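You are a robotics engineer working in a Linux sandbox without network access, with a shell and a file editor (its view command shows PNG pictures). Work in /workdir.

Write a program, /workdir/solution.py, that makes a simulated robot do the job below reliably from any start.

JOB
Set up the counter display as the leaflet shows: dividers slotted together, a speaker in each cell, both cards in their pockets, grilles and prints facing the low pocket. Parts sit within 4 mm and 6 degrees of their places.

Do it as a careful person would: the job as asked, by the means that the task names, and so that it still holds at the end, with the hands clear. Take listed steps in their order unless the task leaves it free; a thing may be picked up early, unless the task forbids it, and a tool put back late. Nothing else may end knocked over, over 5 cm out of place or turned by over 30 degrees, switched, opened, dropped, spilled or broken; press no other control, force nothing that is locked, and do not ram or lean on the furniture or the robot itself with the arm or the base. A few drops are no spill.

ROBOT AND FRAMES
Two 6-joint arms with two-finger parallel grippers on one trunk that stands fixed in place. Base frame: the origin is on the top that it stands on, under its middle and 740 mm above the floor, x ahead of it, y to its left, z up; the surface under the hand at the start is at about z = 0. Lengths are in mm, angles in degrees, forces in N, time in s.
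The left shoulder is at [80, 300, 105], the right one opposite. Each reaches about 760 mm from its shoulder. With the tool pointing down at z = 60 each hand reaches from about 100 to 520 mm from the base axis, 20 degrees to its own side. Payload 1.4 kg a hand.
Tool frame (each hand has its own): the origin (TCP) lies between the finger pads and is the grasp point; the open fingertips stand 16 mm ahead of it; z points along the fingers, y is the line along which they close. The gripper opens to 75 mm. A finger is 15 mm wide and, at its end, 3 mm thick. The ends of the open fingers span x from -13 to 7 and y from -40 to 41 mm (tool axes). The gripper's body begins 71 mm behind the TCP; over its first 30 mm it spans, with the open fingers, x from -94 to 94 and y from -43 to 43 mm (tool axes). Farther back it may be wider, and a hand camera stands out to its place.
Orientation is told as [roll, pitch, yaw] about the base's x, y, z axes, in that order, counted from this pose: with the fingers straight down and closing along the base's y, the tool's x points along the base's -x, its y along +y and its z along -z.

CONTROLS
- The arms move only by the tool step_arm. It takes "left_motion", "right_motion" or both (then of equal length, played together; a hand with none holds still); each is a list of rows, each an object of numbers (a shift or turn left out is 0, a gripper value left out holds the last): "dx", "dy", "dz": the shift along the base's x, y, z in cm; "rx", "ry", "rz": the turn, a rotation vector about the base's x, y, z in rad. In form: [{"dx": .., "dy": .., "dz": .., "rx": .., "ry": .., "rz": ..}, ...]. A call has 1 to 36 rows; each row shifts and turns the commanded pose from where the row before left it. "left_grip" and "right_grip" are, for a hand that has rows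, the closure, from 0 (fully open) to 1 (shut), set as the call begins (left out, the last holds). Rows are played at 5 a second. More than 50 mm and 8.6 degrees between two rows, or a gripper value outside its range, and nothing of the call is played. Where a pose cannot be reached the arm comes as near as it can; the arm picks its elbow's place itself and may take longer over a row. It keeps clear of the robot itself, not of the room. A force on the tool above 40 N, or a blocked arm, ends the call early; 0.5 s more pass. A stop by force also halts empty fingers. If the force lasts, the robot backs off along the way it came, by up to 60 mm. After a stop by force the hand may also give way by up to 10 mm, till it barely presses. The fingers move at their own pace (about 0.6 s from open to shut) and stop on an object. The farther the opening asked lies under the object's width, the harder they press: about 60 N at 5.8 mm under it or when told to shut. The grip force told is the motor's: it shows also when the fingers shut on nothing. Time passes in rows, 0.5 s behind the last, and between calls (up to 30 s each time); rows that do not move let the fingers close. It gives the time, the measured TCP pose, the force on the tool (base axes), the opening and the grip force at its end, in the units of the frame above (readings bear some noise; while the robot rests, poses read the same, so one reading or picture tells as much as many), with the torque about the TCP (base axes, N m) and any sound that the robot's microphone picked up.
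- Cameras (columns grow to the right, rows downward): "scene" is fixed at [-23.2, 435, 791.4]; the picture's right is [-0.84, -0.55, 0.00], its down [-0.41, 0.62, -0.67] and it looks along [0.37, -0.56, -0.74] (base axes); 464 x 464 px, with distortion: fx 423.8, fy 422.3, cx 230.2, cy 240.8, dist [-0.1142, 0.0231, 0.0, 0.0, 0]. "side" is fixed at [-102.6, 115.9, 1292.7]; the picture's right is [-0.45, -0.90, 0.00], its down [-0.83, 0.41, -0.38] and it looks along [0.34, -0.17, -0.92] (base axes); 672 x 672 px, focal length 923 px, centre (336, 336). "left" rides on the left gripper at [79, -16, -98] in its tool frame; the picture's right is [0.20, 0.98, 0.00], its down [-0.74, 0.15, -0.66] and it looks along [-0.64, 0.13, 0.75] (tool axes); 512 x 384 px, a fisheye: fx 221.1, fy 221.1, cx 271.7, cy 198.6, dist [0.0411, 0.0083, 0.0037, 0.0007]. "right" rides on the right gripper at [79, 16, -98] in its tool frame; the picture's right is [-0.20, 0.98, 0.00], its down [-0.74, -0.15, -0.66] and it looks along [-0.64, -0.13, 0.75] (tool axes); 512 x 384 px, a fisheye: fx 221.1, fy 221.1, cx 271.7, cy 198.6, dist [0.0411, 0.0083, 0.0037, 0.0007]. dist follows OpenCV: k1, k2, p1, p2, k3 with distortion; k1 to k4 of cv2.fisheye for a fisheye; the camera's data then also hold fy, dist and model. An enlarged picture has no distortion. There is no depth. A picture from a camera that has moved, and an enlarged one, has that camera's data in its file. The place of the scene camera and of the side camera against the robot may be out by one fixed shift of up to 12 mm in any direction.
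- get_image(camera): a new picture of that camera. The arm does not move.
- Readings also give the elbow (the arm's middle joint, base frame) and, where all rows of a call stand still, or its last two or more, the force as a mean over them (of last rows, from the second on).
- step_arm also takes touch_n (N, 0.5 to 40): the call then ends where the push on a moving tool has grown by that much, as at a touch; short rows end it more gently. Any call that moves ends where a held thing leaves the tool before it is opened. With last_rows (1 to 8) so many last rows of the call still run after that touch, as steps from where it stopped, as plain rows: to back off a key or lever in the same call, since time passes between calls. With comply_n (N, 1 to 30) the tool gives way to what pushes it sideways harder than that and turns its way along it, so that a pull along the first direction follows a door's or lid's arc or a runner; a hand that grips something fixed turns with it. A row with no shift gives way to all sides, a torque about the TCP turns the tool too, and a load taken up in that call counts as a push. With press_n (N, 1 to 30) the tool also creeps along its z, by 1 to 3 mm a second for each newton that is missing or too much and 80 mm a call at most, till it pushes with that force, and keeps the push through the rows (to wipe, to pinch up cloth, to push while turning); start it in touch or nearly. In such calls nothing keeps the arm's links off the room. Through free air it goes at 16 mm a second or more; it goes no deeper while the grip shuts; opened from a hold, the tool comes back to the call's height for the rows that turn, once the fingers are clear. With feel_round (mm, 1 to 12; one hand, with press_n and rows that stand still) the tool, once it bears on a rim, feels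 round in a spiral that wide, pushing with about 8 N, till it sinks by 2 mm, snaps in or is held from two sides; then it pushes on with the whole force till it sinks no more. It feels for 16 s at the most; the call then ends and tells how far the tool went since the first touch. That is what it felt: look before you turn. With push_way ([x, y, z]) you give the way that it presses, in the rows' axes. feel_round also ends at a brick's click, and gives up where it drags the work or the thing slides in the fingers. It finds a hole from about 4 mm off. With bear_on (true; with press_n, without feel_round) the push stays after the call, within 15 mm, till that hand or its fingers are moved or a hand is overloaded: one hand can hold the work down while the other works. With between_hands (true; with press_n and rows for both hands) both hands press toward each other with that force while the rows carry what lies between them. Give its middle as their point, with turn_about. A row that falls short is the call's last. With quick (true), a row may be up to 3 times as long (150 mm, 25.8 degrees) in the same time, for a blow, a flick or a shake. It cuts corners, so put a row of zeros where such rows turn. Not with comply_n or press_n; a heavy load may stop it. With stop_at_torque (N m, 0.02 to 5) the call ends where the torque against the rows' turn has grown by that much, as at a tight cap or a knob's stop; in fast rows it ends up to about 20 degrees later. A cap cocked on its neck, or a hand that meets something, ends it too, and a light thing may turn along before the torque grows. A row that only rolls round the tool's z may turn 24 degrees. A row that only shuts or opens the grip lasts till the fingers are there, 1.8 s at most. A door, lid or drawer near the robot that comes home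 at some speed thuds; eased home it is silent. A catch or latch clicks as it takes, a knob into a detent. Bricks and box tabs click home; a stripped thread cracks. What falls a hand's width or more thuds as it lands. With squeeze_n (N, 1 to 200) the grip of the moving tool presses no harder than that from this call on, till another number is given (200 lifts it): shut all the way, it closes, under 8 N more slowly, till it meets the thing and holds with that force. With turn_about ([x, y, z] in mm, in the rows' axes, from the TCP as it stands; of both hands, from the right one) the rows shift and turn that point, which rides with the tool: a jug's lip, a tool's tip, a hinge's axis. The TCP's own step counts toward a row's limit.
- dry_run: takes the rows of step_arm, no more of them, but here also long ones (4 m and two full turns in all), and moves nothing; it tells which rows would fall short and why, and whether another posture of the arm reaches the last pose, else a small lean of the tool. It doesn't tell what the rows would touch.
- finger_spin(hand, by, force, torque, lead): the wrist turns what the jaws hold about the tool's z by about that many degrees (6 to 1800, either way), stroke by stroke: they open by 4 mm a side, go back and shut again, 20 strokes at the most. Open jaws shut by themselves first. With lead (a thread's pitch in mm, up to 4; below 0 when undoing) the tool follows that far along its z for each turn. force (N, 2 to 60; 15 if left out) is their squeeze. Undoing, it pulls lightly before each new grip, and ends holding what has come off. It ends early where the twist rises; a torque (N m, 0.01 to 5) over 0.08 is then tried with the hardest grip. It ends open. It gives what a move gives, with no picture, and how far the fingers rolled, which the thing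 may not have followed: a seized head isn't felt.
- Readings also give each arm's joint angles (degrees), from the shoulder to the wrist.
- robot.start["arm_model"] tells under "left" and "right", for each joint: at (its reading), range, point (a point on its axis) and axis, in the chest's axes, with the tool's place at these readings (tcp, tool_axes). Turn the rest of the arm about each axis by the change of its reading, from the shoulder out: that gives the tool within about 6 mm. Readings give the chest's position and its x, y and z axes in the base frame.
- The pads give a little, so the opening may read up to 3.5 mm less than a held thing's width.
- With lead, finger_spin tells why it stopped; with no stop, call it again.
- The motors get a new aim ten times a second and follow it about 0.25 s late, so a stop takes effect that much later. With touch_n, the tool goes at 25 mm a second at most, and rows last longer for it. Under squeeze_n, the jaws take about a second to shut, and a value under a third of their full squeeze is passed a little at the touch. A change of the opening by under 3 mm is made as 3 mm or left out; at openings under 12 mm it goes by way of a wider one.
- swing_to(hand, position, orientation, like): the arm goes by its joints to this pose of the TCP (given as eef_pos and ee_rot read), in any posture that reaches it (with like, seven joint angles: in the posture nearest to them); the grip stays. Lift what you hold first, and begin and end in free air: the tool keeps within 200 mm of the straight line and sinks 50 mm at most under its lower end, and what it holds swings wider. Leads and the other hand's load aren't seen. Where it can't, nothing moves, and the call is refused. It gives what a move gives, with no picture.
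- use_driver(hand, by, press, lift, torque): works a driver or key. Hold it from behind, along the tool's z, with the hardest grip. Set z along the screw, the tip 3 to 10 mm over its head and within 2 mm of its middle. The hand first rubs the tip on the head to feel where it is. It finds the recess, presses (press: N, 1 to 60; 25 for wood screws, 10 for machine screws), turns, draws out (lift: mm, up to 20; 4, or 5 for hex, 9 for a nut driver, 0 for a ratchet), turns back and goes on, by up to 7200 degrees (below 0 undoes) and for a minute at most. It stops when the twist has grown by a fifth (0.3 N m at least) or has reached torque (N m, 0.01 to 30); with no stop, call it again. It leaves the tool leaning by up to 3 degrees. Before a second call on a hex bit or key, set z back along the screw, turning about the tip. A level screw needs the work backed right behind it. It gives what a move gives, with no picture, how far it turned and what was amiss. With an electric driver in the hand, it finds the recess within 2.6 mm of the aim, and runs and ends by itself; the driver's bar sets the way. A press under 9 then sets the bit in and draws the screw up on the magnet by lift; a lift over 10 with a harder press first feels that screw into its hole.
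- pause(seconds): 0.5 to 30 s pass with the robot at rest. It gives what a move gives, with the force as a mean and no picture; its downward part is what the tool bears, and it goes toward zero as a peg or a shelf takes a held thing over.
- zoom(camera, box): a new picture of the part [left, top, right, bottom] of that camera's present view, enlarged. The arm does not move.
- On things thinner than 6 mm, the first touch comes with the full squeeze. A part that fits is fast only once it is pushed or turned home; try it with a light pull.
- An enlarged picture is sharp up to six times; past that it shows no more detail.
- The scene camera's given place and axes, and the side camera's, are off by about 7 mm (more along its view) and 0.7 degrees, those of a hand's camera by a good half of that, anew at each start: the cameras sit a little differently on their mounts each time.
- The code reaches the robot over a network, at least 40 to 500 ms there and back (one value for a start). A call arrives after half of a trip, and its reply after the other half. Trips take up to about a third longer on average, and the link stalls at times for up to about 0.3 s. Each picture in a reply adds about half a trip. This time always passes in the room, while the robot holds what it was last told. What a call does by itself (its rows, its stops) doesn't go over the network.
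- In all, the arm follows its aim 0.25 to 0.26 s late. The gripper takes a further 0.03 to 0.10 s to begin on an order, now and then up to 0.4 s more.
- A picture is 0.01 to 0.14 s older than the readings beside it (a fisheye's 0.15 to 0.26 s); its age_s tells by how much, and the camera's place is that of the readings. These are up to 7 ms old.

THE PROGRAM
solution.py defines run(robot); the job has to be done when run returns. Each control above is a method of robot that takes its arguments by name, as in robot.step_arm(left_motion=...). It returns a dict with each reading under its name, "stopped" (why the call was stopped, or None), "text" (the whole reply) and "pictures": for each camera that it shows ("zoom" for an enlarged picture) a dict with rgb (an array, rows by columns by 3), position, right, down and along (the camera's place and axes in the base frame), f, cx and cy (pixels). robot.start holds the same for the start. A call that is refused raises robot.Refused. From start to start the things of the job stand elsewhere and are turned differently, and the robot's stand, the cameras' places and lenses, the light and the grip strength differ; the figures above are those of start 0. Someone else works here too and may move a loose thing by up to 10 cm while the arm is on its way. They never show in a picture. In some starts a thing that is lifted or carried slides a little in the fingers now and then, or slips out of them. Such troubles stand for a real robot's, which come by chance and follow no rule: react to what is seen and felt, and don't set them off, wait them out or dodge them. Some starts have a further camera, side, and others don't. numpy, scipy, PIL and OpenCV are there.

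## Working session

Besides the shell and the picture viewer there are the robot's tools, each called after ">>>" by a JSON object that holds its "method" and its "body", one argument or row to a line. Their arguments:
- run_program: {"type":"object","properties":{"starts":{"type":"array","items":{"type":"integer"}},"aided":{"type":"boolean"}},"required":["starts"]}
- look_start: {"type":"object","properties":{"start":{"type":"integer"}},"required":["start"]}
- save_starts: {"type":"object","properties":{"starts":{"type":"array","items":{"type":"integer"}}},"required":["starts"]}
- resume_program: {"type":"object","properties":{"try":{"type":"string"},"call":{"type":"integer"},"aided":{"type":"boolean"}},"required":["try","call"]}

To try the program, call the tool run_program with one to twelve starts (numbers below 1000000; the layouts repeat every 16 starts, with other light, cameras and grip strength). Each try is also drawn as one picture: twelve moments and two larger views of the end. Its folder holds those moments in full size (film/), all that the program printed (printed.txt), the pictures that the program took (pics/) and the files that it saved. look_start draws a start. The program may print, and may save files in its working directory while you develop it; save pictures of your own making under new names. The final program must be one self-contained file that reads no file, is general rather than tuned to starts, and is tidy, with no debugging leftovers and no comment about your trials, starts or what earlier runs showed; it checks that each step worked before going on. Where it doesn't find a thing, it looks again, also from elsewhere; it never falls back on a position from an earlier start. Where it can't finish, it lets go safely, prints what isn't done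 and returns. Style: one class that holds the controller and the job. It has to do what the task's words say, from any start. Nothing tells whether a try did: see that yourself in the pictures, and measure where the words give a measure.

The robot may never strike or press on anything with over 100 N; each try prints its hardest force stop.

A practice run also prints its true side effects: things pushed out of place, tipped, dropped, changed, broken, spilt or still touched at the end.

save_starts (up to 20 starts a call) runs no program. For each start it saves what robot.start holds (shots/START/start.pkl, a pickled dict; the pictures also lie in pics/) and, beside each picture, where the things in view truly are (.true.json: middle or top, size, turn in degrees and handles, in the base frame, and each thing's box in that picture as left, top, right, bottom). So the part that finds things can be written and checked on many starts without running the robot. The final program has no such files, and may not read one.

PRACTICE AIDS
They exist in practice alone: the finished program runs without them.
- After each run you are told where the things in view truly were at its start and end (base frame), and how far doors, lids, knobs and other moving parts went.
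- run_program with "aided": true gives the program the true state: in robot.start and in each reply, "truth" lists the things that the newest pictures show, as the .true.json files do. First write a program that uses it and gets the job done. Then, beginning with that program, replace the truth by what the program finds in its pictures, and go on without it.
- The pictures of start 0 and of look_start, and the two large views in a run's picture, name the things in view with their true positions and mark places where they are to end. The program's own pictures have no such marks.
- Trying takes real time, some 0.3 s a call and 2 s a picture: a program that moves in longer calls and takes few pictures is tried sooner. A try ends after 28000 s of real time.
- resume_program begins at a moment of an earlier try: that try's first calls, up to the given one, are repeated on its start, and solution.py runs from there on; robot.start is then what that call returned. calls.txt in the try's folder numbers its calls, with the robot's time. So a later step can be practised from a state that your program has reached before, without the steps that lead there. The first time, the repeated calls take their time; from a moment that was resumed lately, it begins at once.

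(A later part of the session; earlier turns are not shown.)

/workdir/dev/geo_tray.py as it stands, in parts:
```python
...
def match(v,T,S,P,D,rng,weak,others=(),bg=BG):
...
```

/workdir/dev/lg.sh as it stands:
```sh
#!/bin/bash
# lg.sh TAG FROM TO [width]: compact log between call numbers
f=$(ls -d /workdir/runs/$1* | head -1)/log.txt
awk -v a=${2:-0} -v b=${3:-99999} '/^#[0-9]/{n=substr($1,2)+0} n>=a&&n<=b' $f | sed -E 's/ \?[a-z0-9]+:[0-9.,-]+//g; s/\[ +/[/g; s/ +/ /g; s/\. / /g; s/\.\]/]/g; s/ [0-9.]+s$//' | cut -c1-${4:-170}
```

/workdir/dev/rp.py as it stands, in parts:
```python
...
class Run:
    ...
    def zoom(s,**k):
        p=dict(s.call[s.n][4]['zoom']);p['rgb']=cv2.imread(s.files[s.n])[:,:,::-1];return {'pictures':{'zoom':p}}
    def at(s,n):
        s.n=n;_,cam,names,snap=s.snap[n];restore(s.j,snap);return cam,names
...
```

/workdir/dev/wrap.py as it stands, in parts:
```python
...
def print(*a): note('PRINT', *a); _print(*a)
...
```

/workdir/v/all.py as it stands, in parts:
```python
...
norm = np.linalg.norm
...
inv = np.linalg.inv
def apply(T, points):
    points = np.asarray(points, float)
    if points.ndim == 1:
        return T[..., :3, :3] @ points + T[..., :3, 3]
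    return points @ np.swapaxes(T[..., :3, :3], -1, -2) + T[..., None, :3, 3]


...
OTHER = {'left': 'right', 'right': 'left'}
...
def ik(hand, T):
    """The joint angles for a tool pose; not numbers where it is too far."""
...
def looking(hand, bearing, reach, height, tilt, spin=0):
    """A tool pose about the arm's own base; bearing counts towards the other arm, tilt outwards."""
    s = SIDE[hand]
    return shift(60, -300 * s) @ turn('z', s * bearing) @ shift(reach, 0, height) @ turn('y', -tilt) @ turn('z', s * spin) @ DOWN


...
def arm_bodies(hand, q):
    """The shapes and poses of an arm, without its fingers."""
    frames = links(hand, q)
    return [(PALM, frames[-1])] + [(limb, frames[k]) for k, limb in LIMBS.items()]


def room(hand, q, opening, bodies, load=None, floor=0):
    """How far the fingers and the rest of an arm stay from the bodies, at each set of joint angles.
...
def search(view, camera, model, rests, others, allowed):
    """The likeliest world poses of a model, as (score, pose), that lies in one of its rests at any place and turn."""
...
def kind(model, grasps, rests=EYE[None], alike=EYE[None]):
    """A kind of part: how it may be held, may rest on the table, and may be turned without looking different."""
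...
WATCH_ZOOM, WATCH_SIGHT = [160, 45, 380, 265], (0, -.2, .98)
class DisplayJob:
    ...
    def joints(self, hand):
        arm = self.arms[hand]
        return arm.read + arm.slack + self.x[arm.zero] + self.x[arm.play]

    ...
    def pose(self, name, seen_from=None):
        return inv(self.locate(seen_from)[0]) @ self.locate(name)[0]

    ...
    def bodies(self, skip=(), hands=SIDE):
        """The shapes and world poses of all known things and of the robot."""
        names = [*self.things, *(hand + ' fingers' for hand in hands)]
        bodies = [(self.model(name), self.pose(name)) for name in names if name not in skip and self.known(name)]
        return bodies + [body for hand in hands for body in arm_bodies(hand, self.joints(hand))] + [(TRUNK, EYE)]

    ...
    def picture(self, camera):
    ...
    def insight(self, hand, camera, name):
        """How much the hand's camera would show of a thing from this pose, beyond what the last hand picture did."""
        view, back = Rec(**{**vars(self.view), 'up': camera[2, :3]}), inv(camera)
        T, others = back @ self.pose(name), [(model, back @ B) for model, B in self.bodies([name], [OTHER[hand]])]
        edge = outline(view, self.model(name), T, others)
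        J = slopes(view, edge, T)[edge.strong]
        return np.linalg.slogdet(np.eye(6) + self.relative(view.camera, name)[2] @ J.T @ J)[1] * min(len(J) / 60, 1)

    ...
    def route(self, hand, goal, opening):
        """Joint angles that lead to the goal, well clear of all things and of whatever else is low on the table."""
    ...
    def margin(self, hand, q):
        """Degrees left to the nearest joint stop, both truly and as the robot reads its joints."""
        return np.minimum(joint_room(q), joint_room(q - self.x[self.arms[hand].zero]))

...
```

```bash
cd /workdir && export OMP_NUM_THREADS=1 && cat > /tmp/w.py <<'E'
import sys
args=sys.argv[1:];sys.argv=sys.argv[:1]
exec(open('/workdir/dev/rp.py').read())
def probe(tag,n,hand,names):
    R=Run(tag);R.at(n);self=R.j;self.picture(R.snap[n][1])
    tools = looking(hand, *self.rng.uniform((-40, 130, 130, 0, -105), (110, 420, 320, 90, 105), (12000, 5)).T)
    cameras, q = tools @ self.pose(hand + ' camera', hand), ik(hand, tools)
    target = apply(inv(cameras), apply(self.pose(names[0]), self.nodes[names[0]].kind.balls[:, :3].mean(0)))
    distance = norm(target, axis=1)
    i = np.flatnonzero((target @ WATCH_SIGHT > .975 * distance) & (distance > 160) & (tools[:, 0, 3] < 400) & (self.margin(hand, q) > 4));a=len(i)
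    i = i[np.minimum(*room(hand, q[i], 75, self.bodies([], []), floor=55)) > 25];b=len(i)
    d=np.minimum(*room(hand, q[i], 75, arm_bodies(OTHER[hand], self.joints(OTHER[hand]))));i = i[d > 50];c=len(i)
    i = i[np.argsort(distance[i] * self.rng.uniform(1, 1.6, len(i)))[:24]]
    merits = np.array([[self.insight(hand, cameras[k], name) for name in names] for k in i])
    print(tag,n,a,b,c,np.sort(d)[-5:],merits.T, distance[i])
    if len(i):
        k=i[np.argmax(merits.prod(1))];print(tools[k][:3,3])
        try: print(self.route(hand,q[k],75))
        except RuntimeError as e: print(e)
probe('022_start8',298,'right',['header card','tray'])
E
python3 /tmp/w.py; for s in 11 13 17 9; do grep -B1 -m2 "watch .* False" runs/022_start$s/log.txt | cut -c1-110; done
```

```text
022_start8 298 207 57 0 [-24.42 -17.1  -11.89 -10.67  -9.38] [] []
#37 r to [209. 137.  70.] miss [0.5 1.9 0.5] 0.1 F [0. 3. 2.] 
   watch left False
--
   feet x 8.8 y 0.4 -2.9 z 21.4..26.4
   watch left False
#261 look right !blu2:6.1,9.0/138 ?blu2:52.7,98.7,69.1,62.1,51.1,55.5,51.1,51.1 0.9s
   watch left False
   feet x -2.3 y 2.7 2.7 z 24.0..24.5
   watch right False
#35 r to [187. 125.  65.] miss [ 2.3  0.4 -3.9] 0.5 F [2. 7. 1.] 
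   watch left False
--
   feet x -2.3 y -0.8 -0.5 z 20.7..25.6
   watch left False
```

```bash
cd /workdir && cat > solution.py <<'E'
import numpy as np, cv2
def run(robot):
    np.set_printoptions(precision=3,suppress=True)
    p=robot.start['pictures']['right'];print({k:v for k,v in p.items() if k!='rgb'})
    ims=[]
    for box in ([160,45,380,265],[40,100,160,220],[380,60,500,180],[100,10,220,130],[230,20,300,90],[60,40,260,140]):
        z=robot.zoom(camera='right',box=box)['pictures']['zoom']
        print(box,z['rgb'].shape,z['along'],z['right'],z['f'],z['cx'],z['cy'])
        ims.append(cv2.resize(z['rgb'],(400,400)))
    cv2.imwrite('z.png',np.vstack([np.hstack(ims[:3]),np.hstack(ims[3:])])[:,:,::-1])
E
cat src/c_vision.py | sed -n 1,125p
```

```text
# ---------------------------------------------------------------- pictures

BACKDROP = (75, 105, 85)
FIT_FLOOR = np.diag([.08, .08, .08, .04, .04, .04]) ** 2


def camera_pose(picture):
    return frame(picture['right'], picture['down'], picture['along'], picture['position'])


def project(view, points):
    """Pixels of points in the camera's frame."""
    return points[..., :2] / np.maximum(points[..., 2], norm(points, axis=-1) / 5)[..., None] * view.f + view.centre


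def rays_of(view, pixels):
    rays = np.c_[(pixels - view.centre) / view.f, np.ones(len(pixels))]
    return rays / norm(rays, axis=1)[:, None]


def in_view(view, points, pixels):
    return ((points[..., 2] > .42 * norm(points, axis=-1)) & (pixels > 3).all(-1)
            & (pixels < np.array(view.image.shape[1::-1]) - 4).all(-1))


def sample(image, pixels):
    return cv2.remap(image, np.float32(pixels), None, cv2.INTER_LINEAR, borderMode=cv2.BORDER_REPLICATE)


def likeness(seen, paint):
    """From 0 to 1: how well seen colours go with a paint, in any shade and under a mild colour cast."""
    a, b = np.log(seen + 12.), np.log(np.asarray(paint) + 12.)
    light = a.mean(-1) - b.mean(-1)
    a, b = a - a.mean(-1, keepdims=True), b - b.mean(-1, keepdims=True)
    depth = norm(b, axis=-1)
    along = (a * b).sum(-1) / (depth + 1e-6) - depth
    across = np.maximum(((a - b) ** 2).sum(-1) - along ** 2, 0)
    return np.exp(-.5 * ((light / .55) ** 2 + (along / (.13 + .3 * depth)) ** 2 + across / (.12 + .06 * depth) ** 2))


def paint_judge(view, model, others):
    """A function that tells, from 0 to 1, how well the picture shows the model's paints at poses in the camera's frame."""
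    pixels = np.stack(np.meshgrid(*(np.arange(0, n, 4) for n in view.image.shape[1::-1])), -1)
    depth = cast(others, rays_of(view, pixels.reshape(-1, 2)), view.up)[0].reshape(pixels.shape[:2])
    depth = cv2.erode(np.float32(np.minimum(depth, 1e4)), np.ones((3, 3)))
    maps = {paint: np.float32(likeness(view.image, .8 * np.array(paint))) for paint in model.spots}

    def judge(poses, blur):
        total = weight = seen = facing = 0
        for paint, (spots, normals) in model.spots.items():
            points = apply(poses, spots)
            reach, pixels = norm(points, axis=-1), project(view, points)
            front = np.maximum(-((normals @ poses[:, :3, :3].swapaxes(1, 2)) * points).sum(-1) / reach, 0)
            shown = front * in_view(view, points, pixels) * (sample(depth, pixels / 4) > reach - 15)
            match = (shown * sample(cv2.GaussianBlur(maps[paint], (0, 0), blur), pixels)).sum(1) / (shown.sum(1) + 1e-6)
            w = np.minimum(shown.sum(1), len(spots) / 10)
            total, weight, seen, facing = total + w * np.log(match + .03), weight + w, seen + shown.sum(1), facing + front.sum(1)
        return np.exp(total / (weight + 1e-6)) * np.clip(2.5 * seen / (facing + 1e-6) - .6, 0, 1)

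    return judge, maps[next(iter(maps))] * (depth > 5000).repeat(4, 0).repeat(4, 1)[:len(view.image), :view.image.shape[1]]


def search(view, camera, model, rests, others, allowed):
    """The likeliest world poses of a model, as (score, pose), that lies in one of its rests at any place and turn."""
    rng, count = np.random.default_rng(0), 5000
    judge, marks = paint_judge(view, model, others)
    rows, columns = np.nonzero(marks > .35)
    if len(rows) < 30:
        return []
    spots = next(iter(model.spots.values()))[0]
    i = rng.integers(len(rows), size=4 * count)
    rays = rays_of(view, np.c_[columns[i], rows[i]]) @ camera[:3, :3].T
    poses = turn('z', rng.uniform(0, 360, len(i))) @ rests[rng.integers(len(rests), size=len(i))]
    spot = np.einsum('nij,nj->ni', poses[:, :3, :3], spots[rng.integers(len(spots), size=len(i))]) + poses[:, :3, 3]
    poses[:, :3, 3] += camera[:3, 3] + rays * ((spot[:, 2] - camera[2, 3]) / np.minimum(rays[:, 2], -.01))[:, None] - spot
    poses = poses[(rays[:, 2] < -.1) & allowed(poses)][:count]
    if not len(poses):
        return []
    back, size = inv(camera), norm(model.points, axis=1).max()
    for keep, mm, blur in ((80, 9, 2.5), (50, 6, 1.5), (30, 3, 1.), (20, 1.5, .7)):
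        poses = poses[np.argsort(-judge(back @ poses, blur))[:keep]]
        steps = rng.normal(0, mm, (3, len(poses), 20)) * (np.arange(20) > 0)
        trials = turn('z', np.degrees(steps[2] / size)) @ poses[:, None]
        trials[..., :3, 3] = poses[:, None, :3, 3] + np.stack([steps[0], steps[1], 0 * steps[0]], -1)
        scores = judge(back @ trials.reshape(-1, 4, 4), blur).reshape(-1, 20)
        poses, scores = trials[np.arange(len(poses)), scores.argmax(1)], scores.max(1)
    found = []
    for k in np.argsort(-scores):
        if all(norm(T[:3, 3] - poses[k, :3, 3]) > 25 or angle_between(T, poses[k]) > 25 for _, T in found):
            found.append((scores[k], poses[k]))
    return found


def outline(view, model, T, others):
    """The model's edge points that the view should show, with the paints two pixels to either side."""
    points = apply(T, model.points)
    front1, front2 = (((n @ T[:3, :3].T) * points).sum(1) < 0 for n in (model.n1, model.n2))
    sharp = (model.n1 * model.n2).sum(1) < .75
    i = np.flatnonzero(((front1 != front2) | (front1 & sharp)) & in_view(view, points, project(view, points)))
    reach, pixels = norm(points[i], axis=1), project(view, points[i])
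    tangent = project(view, points[i] + model.along[i] @ T[:3, :3].T) - pixels
    length, scale = norm(tangent, axis=1), view.f / points[i, 2]
    normal = tangent[:, ::-1] * (1, -1) / (length[:, None] + 1e-9)
    steps = np.array([0 * scale, .12 * scale, -.12 * scale, 2 + 0 * scale, -2 + 0 * scale])[..., None]
    near, paints = cast([(model, T)] + others, rays_of(view, (pixels + steps * normal).reshape(-1, 2)), view.up)
    near, paints = near.reshape(5, -1), paints.reshape(5, -1, 3)
    filled = np.where(np.isnan(paints), BACKDROP, paints)
    step = norm(filled[1] - filled[2], axis=1)
    alone = step + 10 > 1.5 * np.maximum(norm(filled[1] - filled[3], axis=1), norm(filled[2] - filled[4], axis=1))
    strong = np.isinf(near[1:3]).any(0) | (step > 18 + .25 * norm(filled[1:3], axis=2).min(0))
    strong &= ~(np.isnan(paints[..., 0]) & np.isfinite(near))[1:].any(0)
    beside = near[1:3].min(0) - reach
    keep = (length > .12 * scale) & (near[0] > reach - .3) & (beside > -3) & (beside < 5) & alone & (strong | ~model.seam[i])
    in_corner = (front1 != front2)[i] & (near[1:3].max(0) < reach + 3)
    return Rec(points=model.points[i[keep]], pixels=pixels[keep], normal=normal[keep], strong=(strong & ~in_corner)[keep],
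               paints=paints[3:, keep], scale=scale[keep])


def agreement(view, model, T, others):
    """From 0 to 1: how much of the model's worst paint the picture shows where it should."""
    shares, around = [], cv2.blur(view.image, (11, 11))
    for spots, _ in model.spots.values():
        points = apply(T, spots)
        reach, pixels = norm(points, axis=1), project(view, points)
        near, paint = cast([(model, T)] + others, points / reach[:, None], view.up)
```

>>> {"method": "run_program", "body": {
  "starts": [8]
}}

```text
start 8: the program ran to its end; ended at 0 s after 6 calls; force stops 0; side effects: none; picture: runs/023_start8/film.png
truly, at the start (base frame, mm): blue display tray middle [271.0, -170.0, 21.0], turned 5.0 degrees; long divider middle [365.0, -356.0, 21.0], turned -180.0 degrees; short divider middle [436.0, -292.0, 21.0], turned -180.0 degrees; short divider middle [294.0, -292.0, 21.0], turned -180.0 degrees; small red speaker middle [458.0, -174.0, 34.0], turned 45.0 degrees; small red speaker middle [223.0, 76.0, 34.0], turned 169.0 degrees; small yellow speaker middle [352.0, 126.0, 34.0], turned -62.0 degrees; small yellow speaker middle [431.0, 14.0, 34.0], turned -104.0 degrees; small blue speaker middle [253.0, -35.0, 34.0], turned 144.0 degrees; small blue speaker middle [510.0, 163.0, 34.0], turned 107.0 degrees; header card middle [365.0, -388.0, 74.0], turned -180.0 degrees; price card middle [300.0, -324.0, 24.0], turned -180.0 degrees; circuit board middle [375.0, -495.0, 22.0], turned -93.0 degrees; battery pack middle [245.0, -500.0, 8.0], turned -86.0 degrees; white battery clip middle [305.0, -535.0, 7.0], turned -90.0 degrees; leaflet middle [627.0, -122.0, 133.0], turned -89.0 degrees
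truly, at the end (base frame, mm): blue display tray middle [271.0, -170.0, 21.0], turned 5.0 degrees; long divider middle [365.0, -356.0, 21.0], turned -180.0 degrees; short divider middle [436.0, -292.0, 21.0], turned -180.0 degrees; short divider middle [294.0, -292.0, 21.0], turned -180.0 degrees; small red speaker middle [458.0, -174.0, 34.0], turned 45.0 degrees; small red speaker middle [223.0, 76.0, 34.0], turned 169.0 degrees; small yellow speaker middle [352.0, 126.0, 34.0], turned -62.0 degrees; small yellow speaker middle [431.0, 14.0, 34.0], turned -104.0 degrees; small blue speaker middle [253.0, -35.0, 34.0], turned 144.0 degrees; small blue speaker middle [510.0, 163.0, 34.0], turned 107.0 degrees; header card middle [365.0, -388.0, 74.0], turned -180.0 degrees; price card middle [300.0, -324.0, 24.0], turned -180.0 degrees; circuit board middle [375.0, -495.0, 22.0], turned -93.0 degrees; battery pack middle [245.0, -500.0, 8.0], turned -86.0 degrees; white battery clip middle [305.0, -535.0, 7.0], turned -90.0 degrees; leaflet middle [627.0, -122.0, 133.0], turned -89.0 degrees
{'position': array([ 321.8, -279.8,  227. ]), 'right': array([0.203, 0.979, 0.005]), 'down': array([ 0.751, -0.159,  0.641]), 'along': array([ 0.628, -0.126, -0.768]), 'f': 221.1, 'cx': 271.7, 'cy': 198.6, 'fy': 221.1, 'dist': array([0.041, 0.008, 0.004, 0.001]), 'model': 'fisheye', 'age_s': 0.211}
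[160, 45, 380, 265] (512, 512, 3) [ 0.628 -0.126 -0.768] [0.203 0.979 0.005] 404.5 260.5 367.5
[40, 100, 160, 220] (512, 512, 3) [ 0.628 -0.126 -0.768] [0.203 0.979 0.005] 452.3 759.6 385.2
[380, 60, 500, 180] (512, 512, 3) [ 0.628 -0.126 -0.768] [0.203 0.979 0.005] 249.3 -22.7 534.4
[100, 10, 220, 130] (512, 512, 3) [ 0.628 -0.126 -0.768] [0.203 0.979 0.005] 481.2 618.9 667.9
[230, 20, 300, 90] (512, 512, 3) [ 0.628 -0.126 -0.768] [0.203 0.979 0.005] 1059.9 296.5 1071.9
[60, 40, 260, 140] (512, 512, 3) [ 0.628 -0.126 -0.768] [0.203 0.979 0.005] 324.2 529.4 498.1
```

View /workdir/runs/023_start8/z.png

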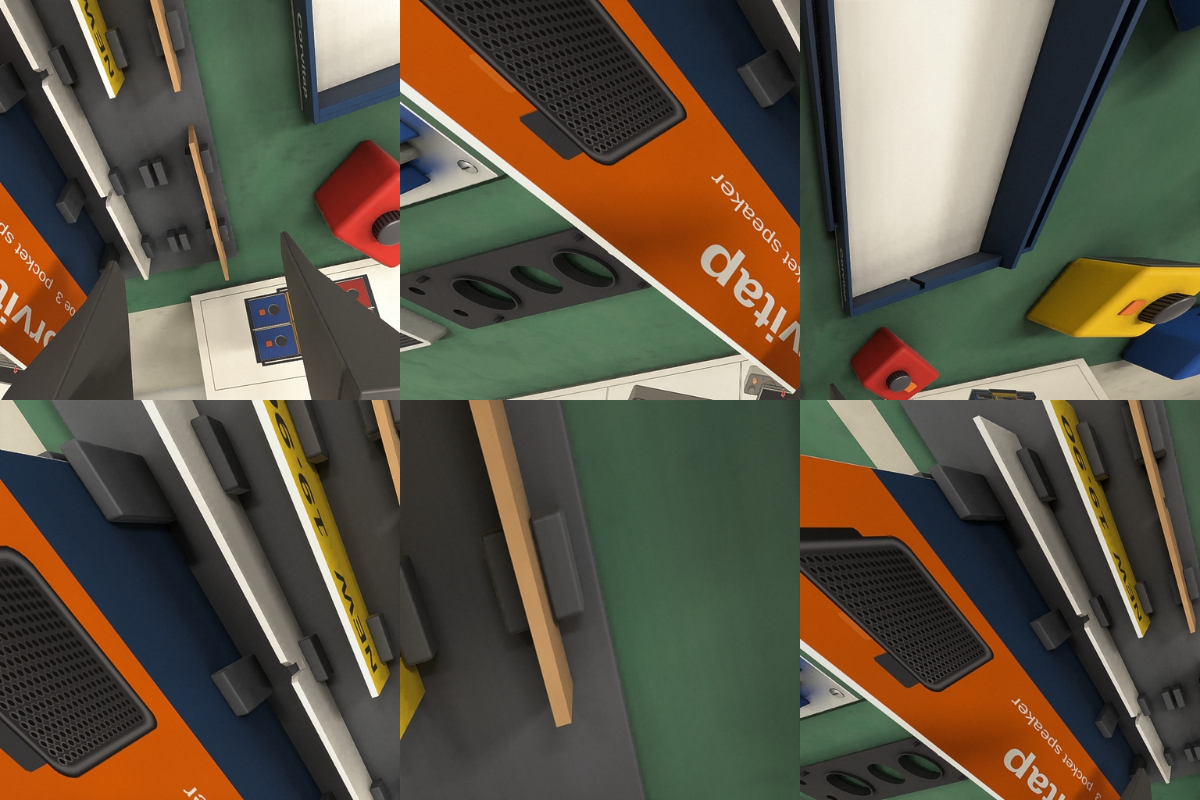

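```bash
cd /workdir && sed -n 125,205p src/c_vision.py; sed -n 812,832p runs/022_start8/log.txt | sed -E 's/ \?[a-z0-9]+:[0-9.,-]+//g; s/\[ +/[/g; s/ +/ /g; s/\. / /g; s/\.\]/]/g; s/ [0-9.]+s$//' | cut -c1-200
```

```text
        near, paint = cast([(model, T)] + others, points / reach[:, None], view.up)
        shown = (near > reach - .5) & in_view(view, points, pixels) & np.isfinite(paint[:, 0])
        seen, bleed = (sample(image, pixels[None])[0] for image in (view.image, around))
        shares.append((np.sum(likeness(seen, .8 * paint + .2 * bleed)[shown] > .12) + 3) / (shown.sum() + 3))
    return min(shares)


def slopes(view, edge, T):
    """How far each edge point moves along its normal, in pixels, for a twist of the model."""
    points = apply(T, edge.points)
    pixels = project(view, points)
    G = np.stack([((project(view, points + .01 * e) - pixels) * edge.normal).sum(1) * 100 for e in T[:3, :3].T], 1)
    return np.hstack([G, np.radians(np.cross(edge.points, G))])


def candidates(view, edge, reach, count=5):
    """For each edge point the best steps in the picture along its normal: their offsets and their merits."""
    step = .5 if reach < 12 else 1.
    s = np.arange(-int(reach) - 4, int(reach) + 4.1, step)
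    line = edge.pixels[:, None] + edge.normal[:, None] * s[:, None]
    tangent = edge.normal[:, None, ::-1] * (1, -1)
    profile = sum(sample(view.image, line + tangent * k) for k in (-2, -.7, .7, 2)) / 4
    rise = norm(gaussian_filter1d(profile, .8 / step, axis=1, order=1), axis=2) / step
    middle = rise[:, 1:-1]
    rows, k = np.nonzero((middle >= rise[:, :-2]) & (middle > rise[:, 2:]) & (middle > 1.5) & (np.abs(s[1:-1]) <= reach))
    k += 1
    gap = int(2 / step)
    seen = profile[rows, k + gap], profile[rows, k - gap]
    merit = rise[rows, k] / (rise[rows, k] + 2 + .04 * profile[rows, k].mean(1))
    for colour, across, paint, other in zip(seen, seen[::-1], edge.paints[:, rows], edge.paints[::-1, rows]):
        match = np.max([likeness(colour, shade * paint * (1 - bleed) + bleed * across) * odds
                        for shade, odds in ((1, 1), (.3, .5)) for bleed in (0, .2)], 0)
        merit *= .03 + np.where(np.isnan(match), 1 - .7 * likeness(colour, other), match)
    low, top, high = (rise[rows, k + j] for j in (-1, 0, 1))
    offsets, merits = np.zeros((2,) + rise.shape)
    offsets[rows, k], merits[rows, k] = s[k] + step * .5 * (low - high) / (low - 2 * top + high), np.nan_to_num(merit)
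    best = np.argsort(-merits, axis=1)[:, :count]
    return np.take_along_axis(offsets, best, 1), np.take_along_axis(merits, best, 1)


def fit(view, model, prior, spread, others, start=None):
    """The model's pose in the camera's frame, from a prior pose with the covariance `spread` of its twist.

    It looks for edges up to some 15 mm from `start`. It gives the pose, the twist of it that the edges
    alone would add, its covariance, and the share of edges found; None if too few edges should show.
    """
    T, stiff, rng = prior if start is None else start, inv(spread), np.random.default_rng(0)
    for turn_number in range(6):
        edge = outline(view, model, T, others)
        if edge.strong.sum() < 20:
            return None
        J = slopes(view, edge, T)
        if turn_number == 0:
            cloud = inv(stiff + J.T @ J / (2 + 3 * edge.scale.mean()) ** 2 / len(J) + np.diag([0, 0, 0, 1, 1, 1]) / 8 ** 2)
        wobble = np.sqrt(np.percentile(((J @ cloud) * J).sum(1), 90))
        last = wobble < 1.2 or turn_number == 5
        offsets, merits = candidates(view, edge, np.clip(3 * wobble, 3, 70))
        merits *= np.where(edge.strong, 1, .5)[:, None]
        pull = untwist(inv(prior) @ T)
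        use = np.arange(0, len(J), 1 if last else 1 + len(J) // 400)
        tries = np.zeros((1, 6)) if last else np.vstack([np.zeros(6), rng.normal(size=(23, 6)) @ np.linalg.cholesky(cloud).T])
        blurs = [1.5, 1., .8, .6, .6] if last else np.repeat(np.geomspace(max(wobble / 1.5, 1.5), max(wobble / 10, .8), 5), 3)
        for blur in blurs:
            miss = offsets[use] - (tries @ J[use].T)[..., None]
            near = merits[use] * np.exp(-.5 * (miss / blur) ** 2)
            total = near.sum(2) + .03
            weight = min(1, 150 / len(use)) / (blur ** 2 + (.08 * edge.scale[use]) ** 2)
            info = (J[use].T * (weight * near.sum(2) / total)[:, None]) @ J[use]
            slope = (weight * (near * miss).sum(2) / total) @ J[use]
            score = np.log(total).sum(1) * min(1, 150 / len(use)) - .5 * (((tries + pull) @ stiff) * (tries + pull)).sum(1)
            steps = np.linalg.solve(info + stiff, (slope - (tries + pull) @ stiff)[..., None])[..., 0]
            tries += steps
        T = T @ twist(tries[score.argmax()])
        if last:
            found = (merits * (np.abs(miss[0]) < .8 + .15 * edge.scale[:, None])).max(1) > .06
            spread = inv(info[0] + 1e-3 * np.eye(6))
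            return Rec(pose=T, offset=spread @ (slope[0] - info[0] @ steps[0]), spread=6 * spread + FIT_FLOOR,
                       share=found[edge.strong].mean(), paint=agreement(view, model, T, others), count=int(edge.strong.sum()))
        cloud = cloud * max(.05 if wobble > 4 else 0, (.9 / wobble) ** 2)


 feet x -1.9 y 7.7 6.5 z 27.9..29.1
#524 l to [202 -77 85] miss [-1.4 7.5 4 ] 1.5 F [0 -2 7] contact
#525 look left tra:71.8,71.8/328 hea:94.9,94.9/174
 feet x -1.8 y 9.5 9.4 z -0.2..1.3
#526 l grip 18.0 -> 18.2 0.0
#527 l to [182 -79 121] miss [-0.7 2.8 -1.3] 0.9 F [1 3 -3] 
#528 look left tra:80.8,80.8/253 hea:42.4,51.4,97.3/341(108) lon:100.9/20 red1:84.6,88.6/106 red2:93.7,91.7/98 yel1:100.3/62 yel2:100.6/59 blu2:97.4/35
#529 l to [254 -18 141] miss [0 1.9 0.5] 0.3 F [1 -3 2] 
 watch left True
#530 look left !tra:0.2,0.2/130 !hea:35.8,33.9,20.8/240
#531 r to [244 -166 142] miss [-0.3 -1.3 2.7] 0.3 F [3 0 1] 
 watch right True
#532 look left !tra:1.4,0.2/89 !hea:33.8,28.8,26.8/239
#533 look right tra:98.9/331 !hea:12.0,26.0,16.0/384 red1:54.4,67.5,66.5/113(41) red2:84.8,80.6/120(20) !yel1:52.3,49.3,49.3/103 yel2:94.6,93.6/105(15) blu1:56.6,61.6,62.6/101(50) blu2:89.9,95.8/108(4
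PRINT Trouble: the header card does not sit in its place.
#533 RECOVER
#533 STAGE
plan header card ('0.6', 'right', 89, 'direct')
#534 l to [268 374 236] miss [1.3 -1.1 -3.7] 0.6 F [0 -2 -2] 
#535 r to [253 -94 166] miss [0.9 -0.1 -3.3] 0.8 F [0 1 0] 
#536 look right tra:96.9,95.9/146 !hea:34.7,36.7,26.9/599 red1:69.7,74.7,74.7/65 yel1:90.6,91.6/41 yel2:99.7/75 blu1:93.9,96.9/41(15)
```

```bash
cd /workdir && cat > dev/ins.py <<'E'
import sys,re,glob
# ins.py TAG...: contact moves per insertion (2 = straight in); ! = watcher missing
for d in sorted(sum((glob.glob('/workdir/runs/%s*'%t) for t in sys.argv[1:]),[])):
    try: s=open(d+'/log.txt').read()
    except OSError: continue
    out=[]
    for blk in re.split(r'(?m)^(?=#\d+ STAGE)',s):
        if '   feet' not in blk: continue
        n=re.match(r'#(\d+)',blk).group(1);m=re.search(r"plan (\w)\w+ (\w)\w+.*'(l|r)\w+'",blk)
        c=blk.count('contact')
        out.append('%s%s%s%d%s%s'%(m.group(1),m.group(2) if m.group(2)!='s' else '',m.group(3).upper(),c,'!' if 'False' in blk else '','@'+n if c>5 else ''))
    print(d[14:],' '.join(out))
E
python3 dev/ins.py 018 020 021 022
```

```text
018_start12 ldR3 sdR2 sdR2 rR2 yR2 bR2 yR2 rR2 bR1 bR1 bR2 hcR2 pcR2
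018_start2 ldR3 sdR2 sdR2 rL2 yL2 bL2 rR2 yR2 bR2 hcR2 pcR2
018_start3 ldR3 sdR2 sdR2 rL2
018_start4 ldR3 sdR2 sdR2 rR2 bL2 yR2 bR2 rR2 yR2 hcR2 pcR12@265 pcR2
020_start3 ldR2 sdR2 sdR2 rL2 bL2 yL2 yL2 rL2 bL2 hcR2 pcL2
020_start5 ldR3 sdR2 sdR2 yL2 rR2
020_start6 ldR2 sdR2 sdR2 bR2 rR2 yL2 yL2 bL2 rR2 hcR2 pcR2
020_start7 ldR2 sdR2 sdR2 rR2 bR2 yL2 yR2 rR2 bR2 hcL3 pcR2
021_start5 bL2 yL2 bL2 rR2 hcR3 pcR3
022_start10 ldR2 sdR2 sdR2 rR2 yR2 bR2 rL2 bR2 yR2 hcR2 pcR2
022_start11 ldR11!@34 sdR2 sdR2! rL2 yL2 bL2 yL2 rL2 bL2 hcL3! pcL2
022_start13 ldR2 sdR2 sdR2 rL2 bR2 yL2 rR2 yR2 bR2 hcL2 pcR4
022_start14 ldR6@32 sdR2 sdR2 rR2 bR2 yR2 rL2 yL4 bL2 hcR2 pcR2
022_start15 ldR2 sdR2 sdR2 rR2 yR2 bR2 yL2 bL2 rL2 hcR2 pcR2
022_start16 ldR2 sdR6@67 sdR2 bR2 rR2 yL2 rR2 yR2 bR2 hcR4 pcR2
022_start17 ldR2 sdR2 sdR2 yR2 bR2 rR2 bL4! rR2 yR2 hcR4 pcR2
022_start8 ldR3 sdR2 sdR2 rR2 yL2 bR2 yR2 bL2 rR2 hcL12!@294 hcL12!@354 hcL12!@414 hcL16!@469
022_start9 ldR4! sdR3! sdR6@89 yL2 rL2 bL2 rR2 bL6@232 yL24@273 yL24@374 yL2 hcR2 pcR2!
```

```bash
cd /workdir && dev/lg.sh 022_start9 232 300 150 | grep -v "^plan" | head -90
```

```text
#232 look left blu2:86.9,86.9/222
#232 STAGE
#233 l to [202 -7 129] miss [0 0.9 0.4] 1.0 F [0 0 1] 
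#234 look left tra:99.9/408 lon:88.9,92.9/25 sho1:100.9/39 sho2:100.9/37 red1:98.5/87 red2:93.7,100.7/99 yel2:97.9/38 blu2:91.9,90.9/218
#235 l to [203 -5 81] miss [0.8 1.8 -2.8] 0.6 F [-0 -2 1] 
#236 l to [206 -5 78] miss [1.1 0.7 0.6] 0.2 F [0 -2 0] 
#237 look left tra:99.8/379 blu2:93.9,89.9/186
 feet x -1.2 y 2.4 2.6 z 28.5..29.1
#238 l to [206 -5 76] miss [1.3 0.5 -1.3] 0.4 F [1 0 -2] 
#239 look left tra:99.8/372 blu2:90.9,88.9/183
 feet x 0.5 y 1.8 2.1 z 28.2..28.4
#240 l to [203 -5 77] miss [-1.6 0.5 -0.3] 0.5 F [0 -1 -3] 
#241 look left tra:98.8/380 blu2:86.8,84.8/184
 feet x -1.0 y -1.4 -1.7 z 28.9..29.7
#242 l to [204 -6 69] miss [0.1 -0.3 1.1] 0.2 F [0 -1 0] contact
 feet x 0.4 y 0.2 0.3 z 21.0..21.3
#243 look left tra:94.7,94.7/359 blu2:88.8,76.8/188
 feet x 0.8 y 0.2 0.2 z 20.8..21.0
#244 l to [204 -6 51] miss [0.1 -0.6 6.9] 0.3 F [0 -2 5] contact
#245 look left tra:91.7,91.7/326 blu2:82.8,83.8/130
 feet x 0.9 y 0.2 0.2 z 3.9..4.2
#246 l to [204 -6 52] miss [-0.1 -0.1 7.5] 0.6 F [0 -3 4] contact
#247 l to [204 -6 52] miss [-0.1 -0.1 7.3] 0.7 F [-0 -2 4] contact
#248 look left tra:92.7,92.7/325 blu2:81.8,83.8/112
 feet x 1.0 y 0.1 0.2 z 3.9..4.8
#249 r to [158 -178 216] miss [1.3 -1.5 0.4] 0.5 F [2 -0 3] 
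 watch right True
#250 look right tra:80.9,80.9/418 red2:41.6,69.5,71.5/39(30) blu1:93.7,96.8/28 blu2:86.8,89.7/43
#251 look left tra:92.9,92.9/323 sho1:100.9/36 red1:90.5,92.5/49 red2:91.9,93.9/57(21) blu1:89.7,90.8/71 blu2:83.8,82.8/110
#252 l to [205 -6 79] miss [-0.4 -0 1.4] 0.2 F [-1 0 -2] 
#253 look right tra:85.9,85.9/552 blu2:88.8,88.8/115
#254 look left tra:99.8/371 blu2:93.8,91.8/184
 feet x 1.0 y 0.5 0.3 z 31.0..31.4
#255 l to [206 -6 68] miss [-0.2 -0.8 0.5] 0.2 F [-1 -1 -0] contact
 feet x 0.5 y 0.8 1.0 z 20.5..20.8
#256 look right tra:85.9,84.9/532 blu2:69.8,66.8,66.8/88
#257 look left tra:94.9,94.9/361 blu2:66.8,64.8,65.8/187
 feet x 0.7 y 1.0 1.1 z 20.1..20.8
#258 l to [205 -7 48] miss [0.2 -0.6 3.5] 0.3 F [0 -2 4] contact
#259 look right tra:86.9,86.9/525 blu2:85.7,84.7/40
#260 look left tra:93.7,93.7/348 blu2:78.8,72.7,79.7/121
 feet x 0.9 y 0.7 0.8 z 0.3..0.5
#261 l grip 70.0 -> 69.5 0.0
#262 l to [199 -10 117] miss [1.1 -0.4 2.5] 0.4 F [2 -1 -2] 
#263 look right tra:87.9,88.9/528 lon:91.8,94.8/35 red2:99.7/83 yel2:86.8,88.8/37 blu1:95.8,94.8/84 blu2:92.9,92.9/76
#264 look left tra:98.9/444 lon:83.9,83.9/47 sho1:100.9/38 red1:96.5,96.5/78 red2:96.7,98.7/68 yel2:98.8/40 blu1:93.7,94.7/72 blu2:79.9,78.9,78.9/129
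 feet final [0.87 0.1 -0.52 -1.11 0.08 0.23]
#264 STAGE
#265 r to [268 -376 239] miss [0 0.9 -1.4] 0.5 F [-1 1 -2] 
#266 l to [471 161 118] miss [0.2 0.4 3.1] 0.4 F [-10 2 -5] 
#267 look left yel1:99.6/158
#268 l to [476 160 74] miss [0.4 0.2 1.7] 0.3 F [0 -1 3] 
#269 look left yel1:98.6/194
#270 l to [478 158 46] miss [-0.2 -0.5 1.5] 0.3 F [0 0 2] 
#271 l grip 0 -> 65.5 53.8
#272 l to [478 159 118] miss [0.2 -0.1 -3.3] 0.5 F [-6 2 -4] 
#273 look left yel1:92.7,93.7/170
#273 STAGE
#274 l to [182 61 131] miss [-0.7 -0.8 -2.2] 0.6 F [3 -3 -0] 
#275 look left tra:95.8,94.7/144 sho1:83.7,78.7/35 sho2:47.9,71.8,72.8/59(85) red1:50.6,81.7/72(22) red2:83.5,99.6/69(12) yel1:90.8,90.8/133 yel2:79.7
#276 l to [180 63 85] miss [-1.1 -0.2 -1.4] 0.5 F [1 0 1] 
#277 l to [184 64 81] miss [-0.2 0.1 -0.6] 0.2 F [0 -2 -0] 
#278 look left tra:84.9,88.7/204 yel1:83.8,88.8/98
 feet x -1.4 y 0.6 -0.1 z 30.0..30.2
#279 l to [185 64 81] miss [-0.5 -0.8 -0.1] 0.2 F [-2 2 -2] 
#280 look left tra:93.9,92.9/136 yel1:79.8,87.8/96
 feet x -0.7 y 1.8 1.7 z 30.3..30.4
#281 l to [185 63 82] miss [0.9 -1.3 0.6] 0.2 F [1 -1 0] 
#282 look left tra:95.9,92.9/130 yel1:78.8,85.8/92
 feet x 0.9 y 1.9 1.8 z 30.6..31.0
#283 l to [186 64 72] miss [1.7 -0.2 1.3] 0.1 F [0 -1 0] contact
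 feet x 0.9 y 1.6 1.5 z 21.1..21.4
#284 look left tra:92.9,89.9/171 yel1:81.7,85.7/88
 feet x 0.2 y 1.7 1.1 z 21.3..21.7
#285 l to [186 61 56] miss [1.7 -3 8.2] 0.9 F [2 -3 7] contact
#286 look left tra:94.9,95.9/115 yel1:70.6,74.6,74.6/84
 feet x 3.3 y 1.7 1.0 z 5.0..6.3
#287 l to [187 61 56] miss [1.7 -3.4 6.1] 1.3 F [1 -4 4] contact
#288 l to [187 61 56] miss [2.5 -3.1 7.4] 1.5 F [0 -1 7] contact
#289 look left tra:97.9,95.7/119 yel1:75.6,73.6,73.6/83
 feet x 3.9 y 1.7 1.2 z 4.0..5.8
#290 r to [40 -108 187] miss [-1.4 -1.4 2.3] 0.6 F [0 1 3] 
 watch right True
#291 look right tra:76.9,77.9/303 red2:89.8,93.6/55 yel1:77.6,81.6/31 blu1:96.9,98.9/45(29) blu2:61.9,73.9,74.9/46(27)
#292 look left tra:97.9,97.9/118 red1:40.6,62.6,64.7/20(13) red2:67.7,75.6,79.6/63(32) yel1:74.6,77.6,77.6/85 yel2:74.7,74.7,72.7/98 blu2:86.9,92.9/73
#293 l to [185 64 81] miss [-0.3 1.1 -0 ] 0.3 F [-1 2 -3] 
#294 look right tra:80.5,80.5/365 yel1:61.6,60.6,60.6/83
#295 look left tra:96.7,96.9/138 yel1:79.7,88.7/96
 feet x -2.1 y 1.1 0.5 z 29.7..29.9
#296 l to [187 63 81] miss [0.7 0.1 0.4] 0.2 F [-1 3 -2] 
```

```bash
cd /workdir && grep -n -B12 -A6 "PRINT Trouble: the right arm" runs/022_start14/log.txt | cut -d- -f2- | sed -E 's/ \?[a-z0-9]+:[0-9.,-]+//g; s/\[ +/[/g; s/ +/ /g; s/\. / /g; s/\.\]/]/g; s/ [0-9.]+s$//' | cut -c1-150; echo; dev/lg.sh 022_start11 36 52 140
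```

```text
#73 look left tra:89.9,89.9/752 lon:98.9/158
#74 look right tra:98.9/670 lon:95.9,98.9/155
 feet final [-0.06 -0.14 0 -1.01 -0.03 -0.05]
#74 STAGE
plan short divider 1 ('0.4', 'right', 99, 'direct')
plan short divider 2 ('0.3', 'right', 97, 'direct')
#75 l to [269 376 240] miss [1.3 -0.6 -0.9] 0.4 F [-1 -2 -2] 
#76 r to [327 -287 115] miss [0.8 0.9 0.3] 0.3 F [1 0 0] 
#77 look right tra:98.9/421 rac:92.9,92.9/248 pri:97.9/190 lon:96.9,94.9/53 sho2:100.9/121
#78 r to [324 -287 69] miss [-0.9 1.5 0.5] 0.4 F [-0 0 2] 
#79 look right sho2:95.9,95.9/122
#80 r to [325 -288 38] miss [0 0.5 0.5] 0.1 F [0 0 1] 
107:PRINT Trouble: the right arm was stopped: stopped in row 1 (right hand): the force on the tool passed its limit at 40 N (the readings are from aft
#81 RECOVER
#82 r to [323 -288 112] miss [-2.7 -0.3 -2.7] 0.8 F [0 0 -2] 
#82 STAGE
plan short divider 1 ('0.4', 'right', 99, 'direct')
plan short divider 2 ('1.1', 'right', 97, 'direct')
#83 r to [455 -286 113] miss [-2.5 -0.3 -0.6] 0.3 F [-8 1 -2] 

#36 look right tra:99.9/466 lon:97.9/153
#37 r to [209 137 70] miss [0.5 1.9 0.5] 0.1 F [0 3 2] 
 watch left False
#38 look right tra:100.9/448 lon:99.9/150
#39 r to [209 135 64] miss [0.7 0.6 0.5] 0.2 F [1 6 1] 
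#40 look right tra:100.9/443 lon:98.9/148
 feet x 0.8 y -0.2 -0.4 z 30.0..30.8
#41 r to [209 134 63] miss [-0.1 -0.6 -0.3] 0.2 F [-2 -5 -1] 
#42 look right tra:100.9/446 lon:97.9/146
 feet x 0.0 y -0.1 -0.3 z 30.4..30.5
#43 r to [209 136 59] miss [1.5 1.5 5.2] 0.5 F [-1 1 2] contact
 feet x 2.2 y -0.1 -0.1 z 24.0..25.8
#44 r to [212 140 58] miss [3.6 5.2 3.6] 1.1 F [2 6 2] contact
 feet x 6.3 y -3.3 -1.9 z 22.0..25.9
#45 look right tra:99.9/424(41) lon:99.9/147
 feet x 8.8 y 0.4 -2.9 z 21.4..26.4
 watch left False
#46 look right tra:99.9/423 lon:97.9/147
#47 r to [209 133 64] miss [0.4 0.5 0.3] 0.2 F [2 4 -0] 
#48 look right tra:100.9/443(14) lon:99.9/144
 feet x 0.5 y 1.0 0.9 z 28.8..29.4
#49 r to [209 132 63] miss [0.6 0.3 -0.5] 0.2 F [1 4 1] 
#50 look right tra:100.9/444(38) lon:99.9/145
 feet x 2.0 y -0.4 0.2 z 30.4..30.9
#51 r to [209 132 64] miss [0.6 0.8 0.5] 0.1 F [2 4 1] 
#52 look right tra:100.9/447 lon:97.9/147
 feet x 0.9 y -0.6 -0.3 z 30.8..31.6
```

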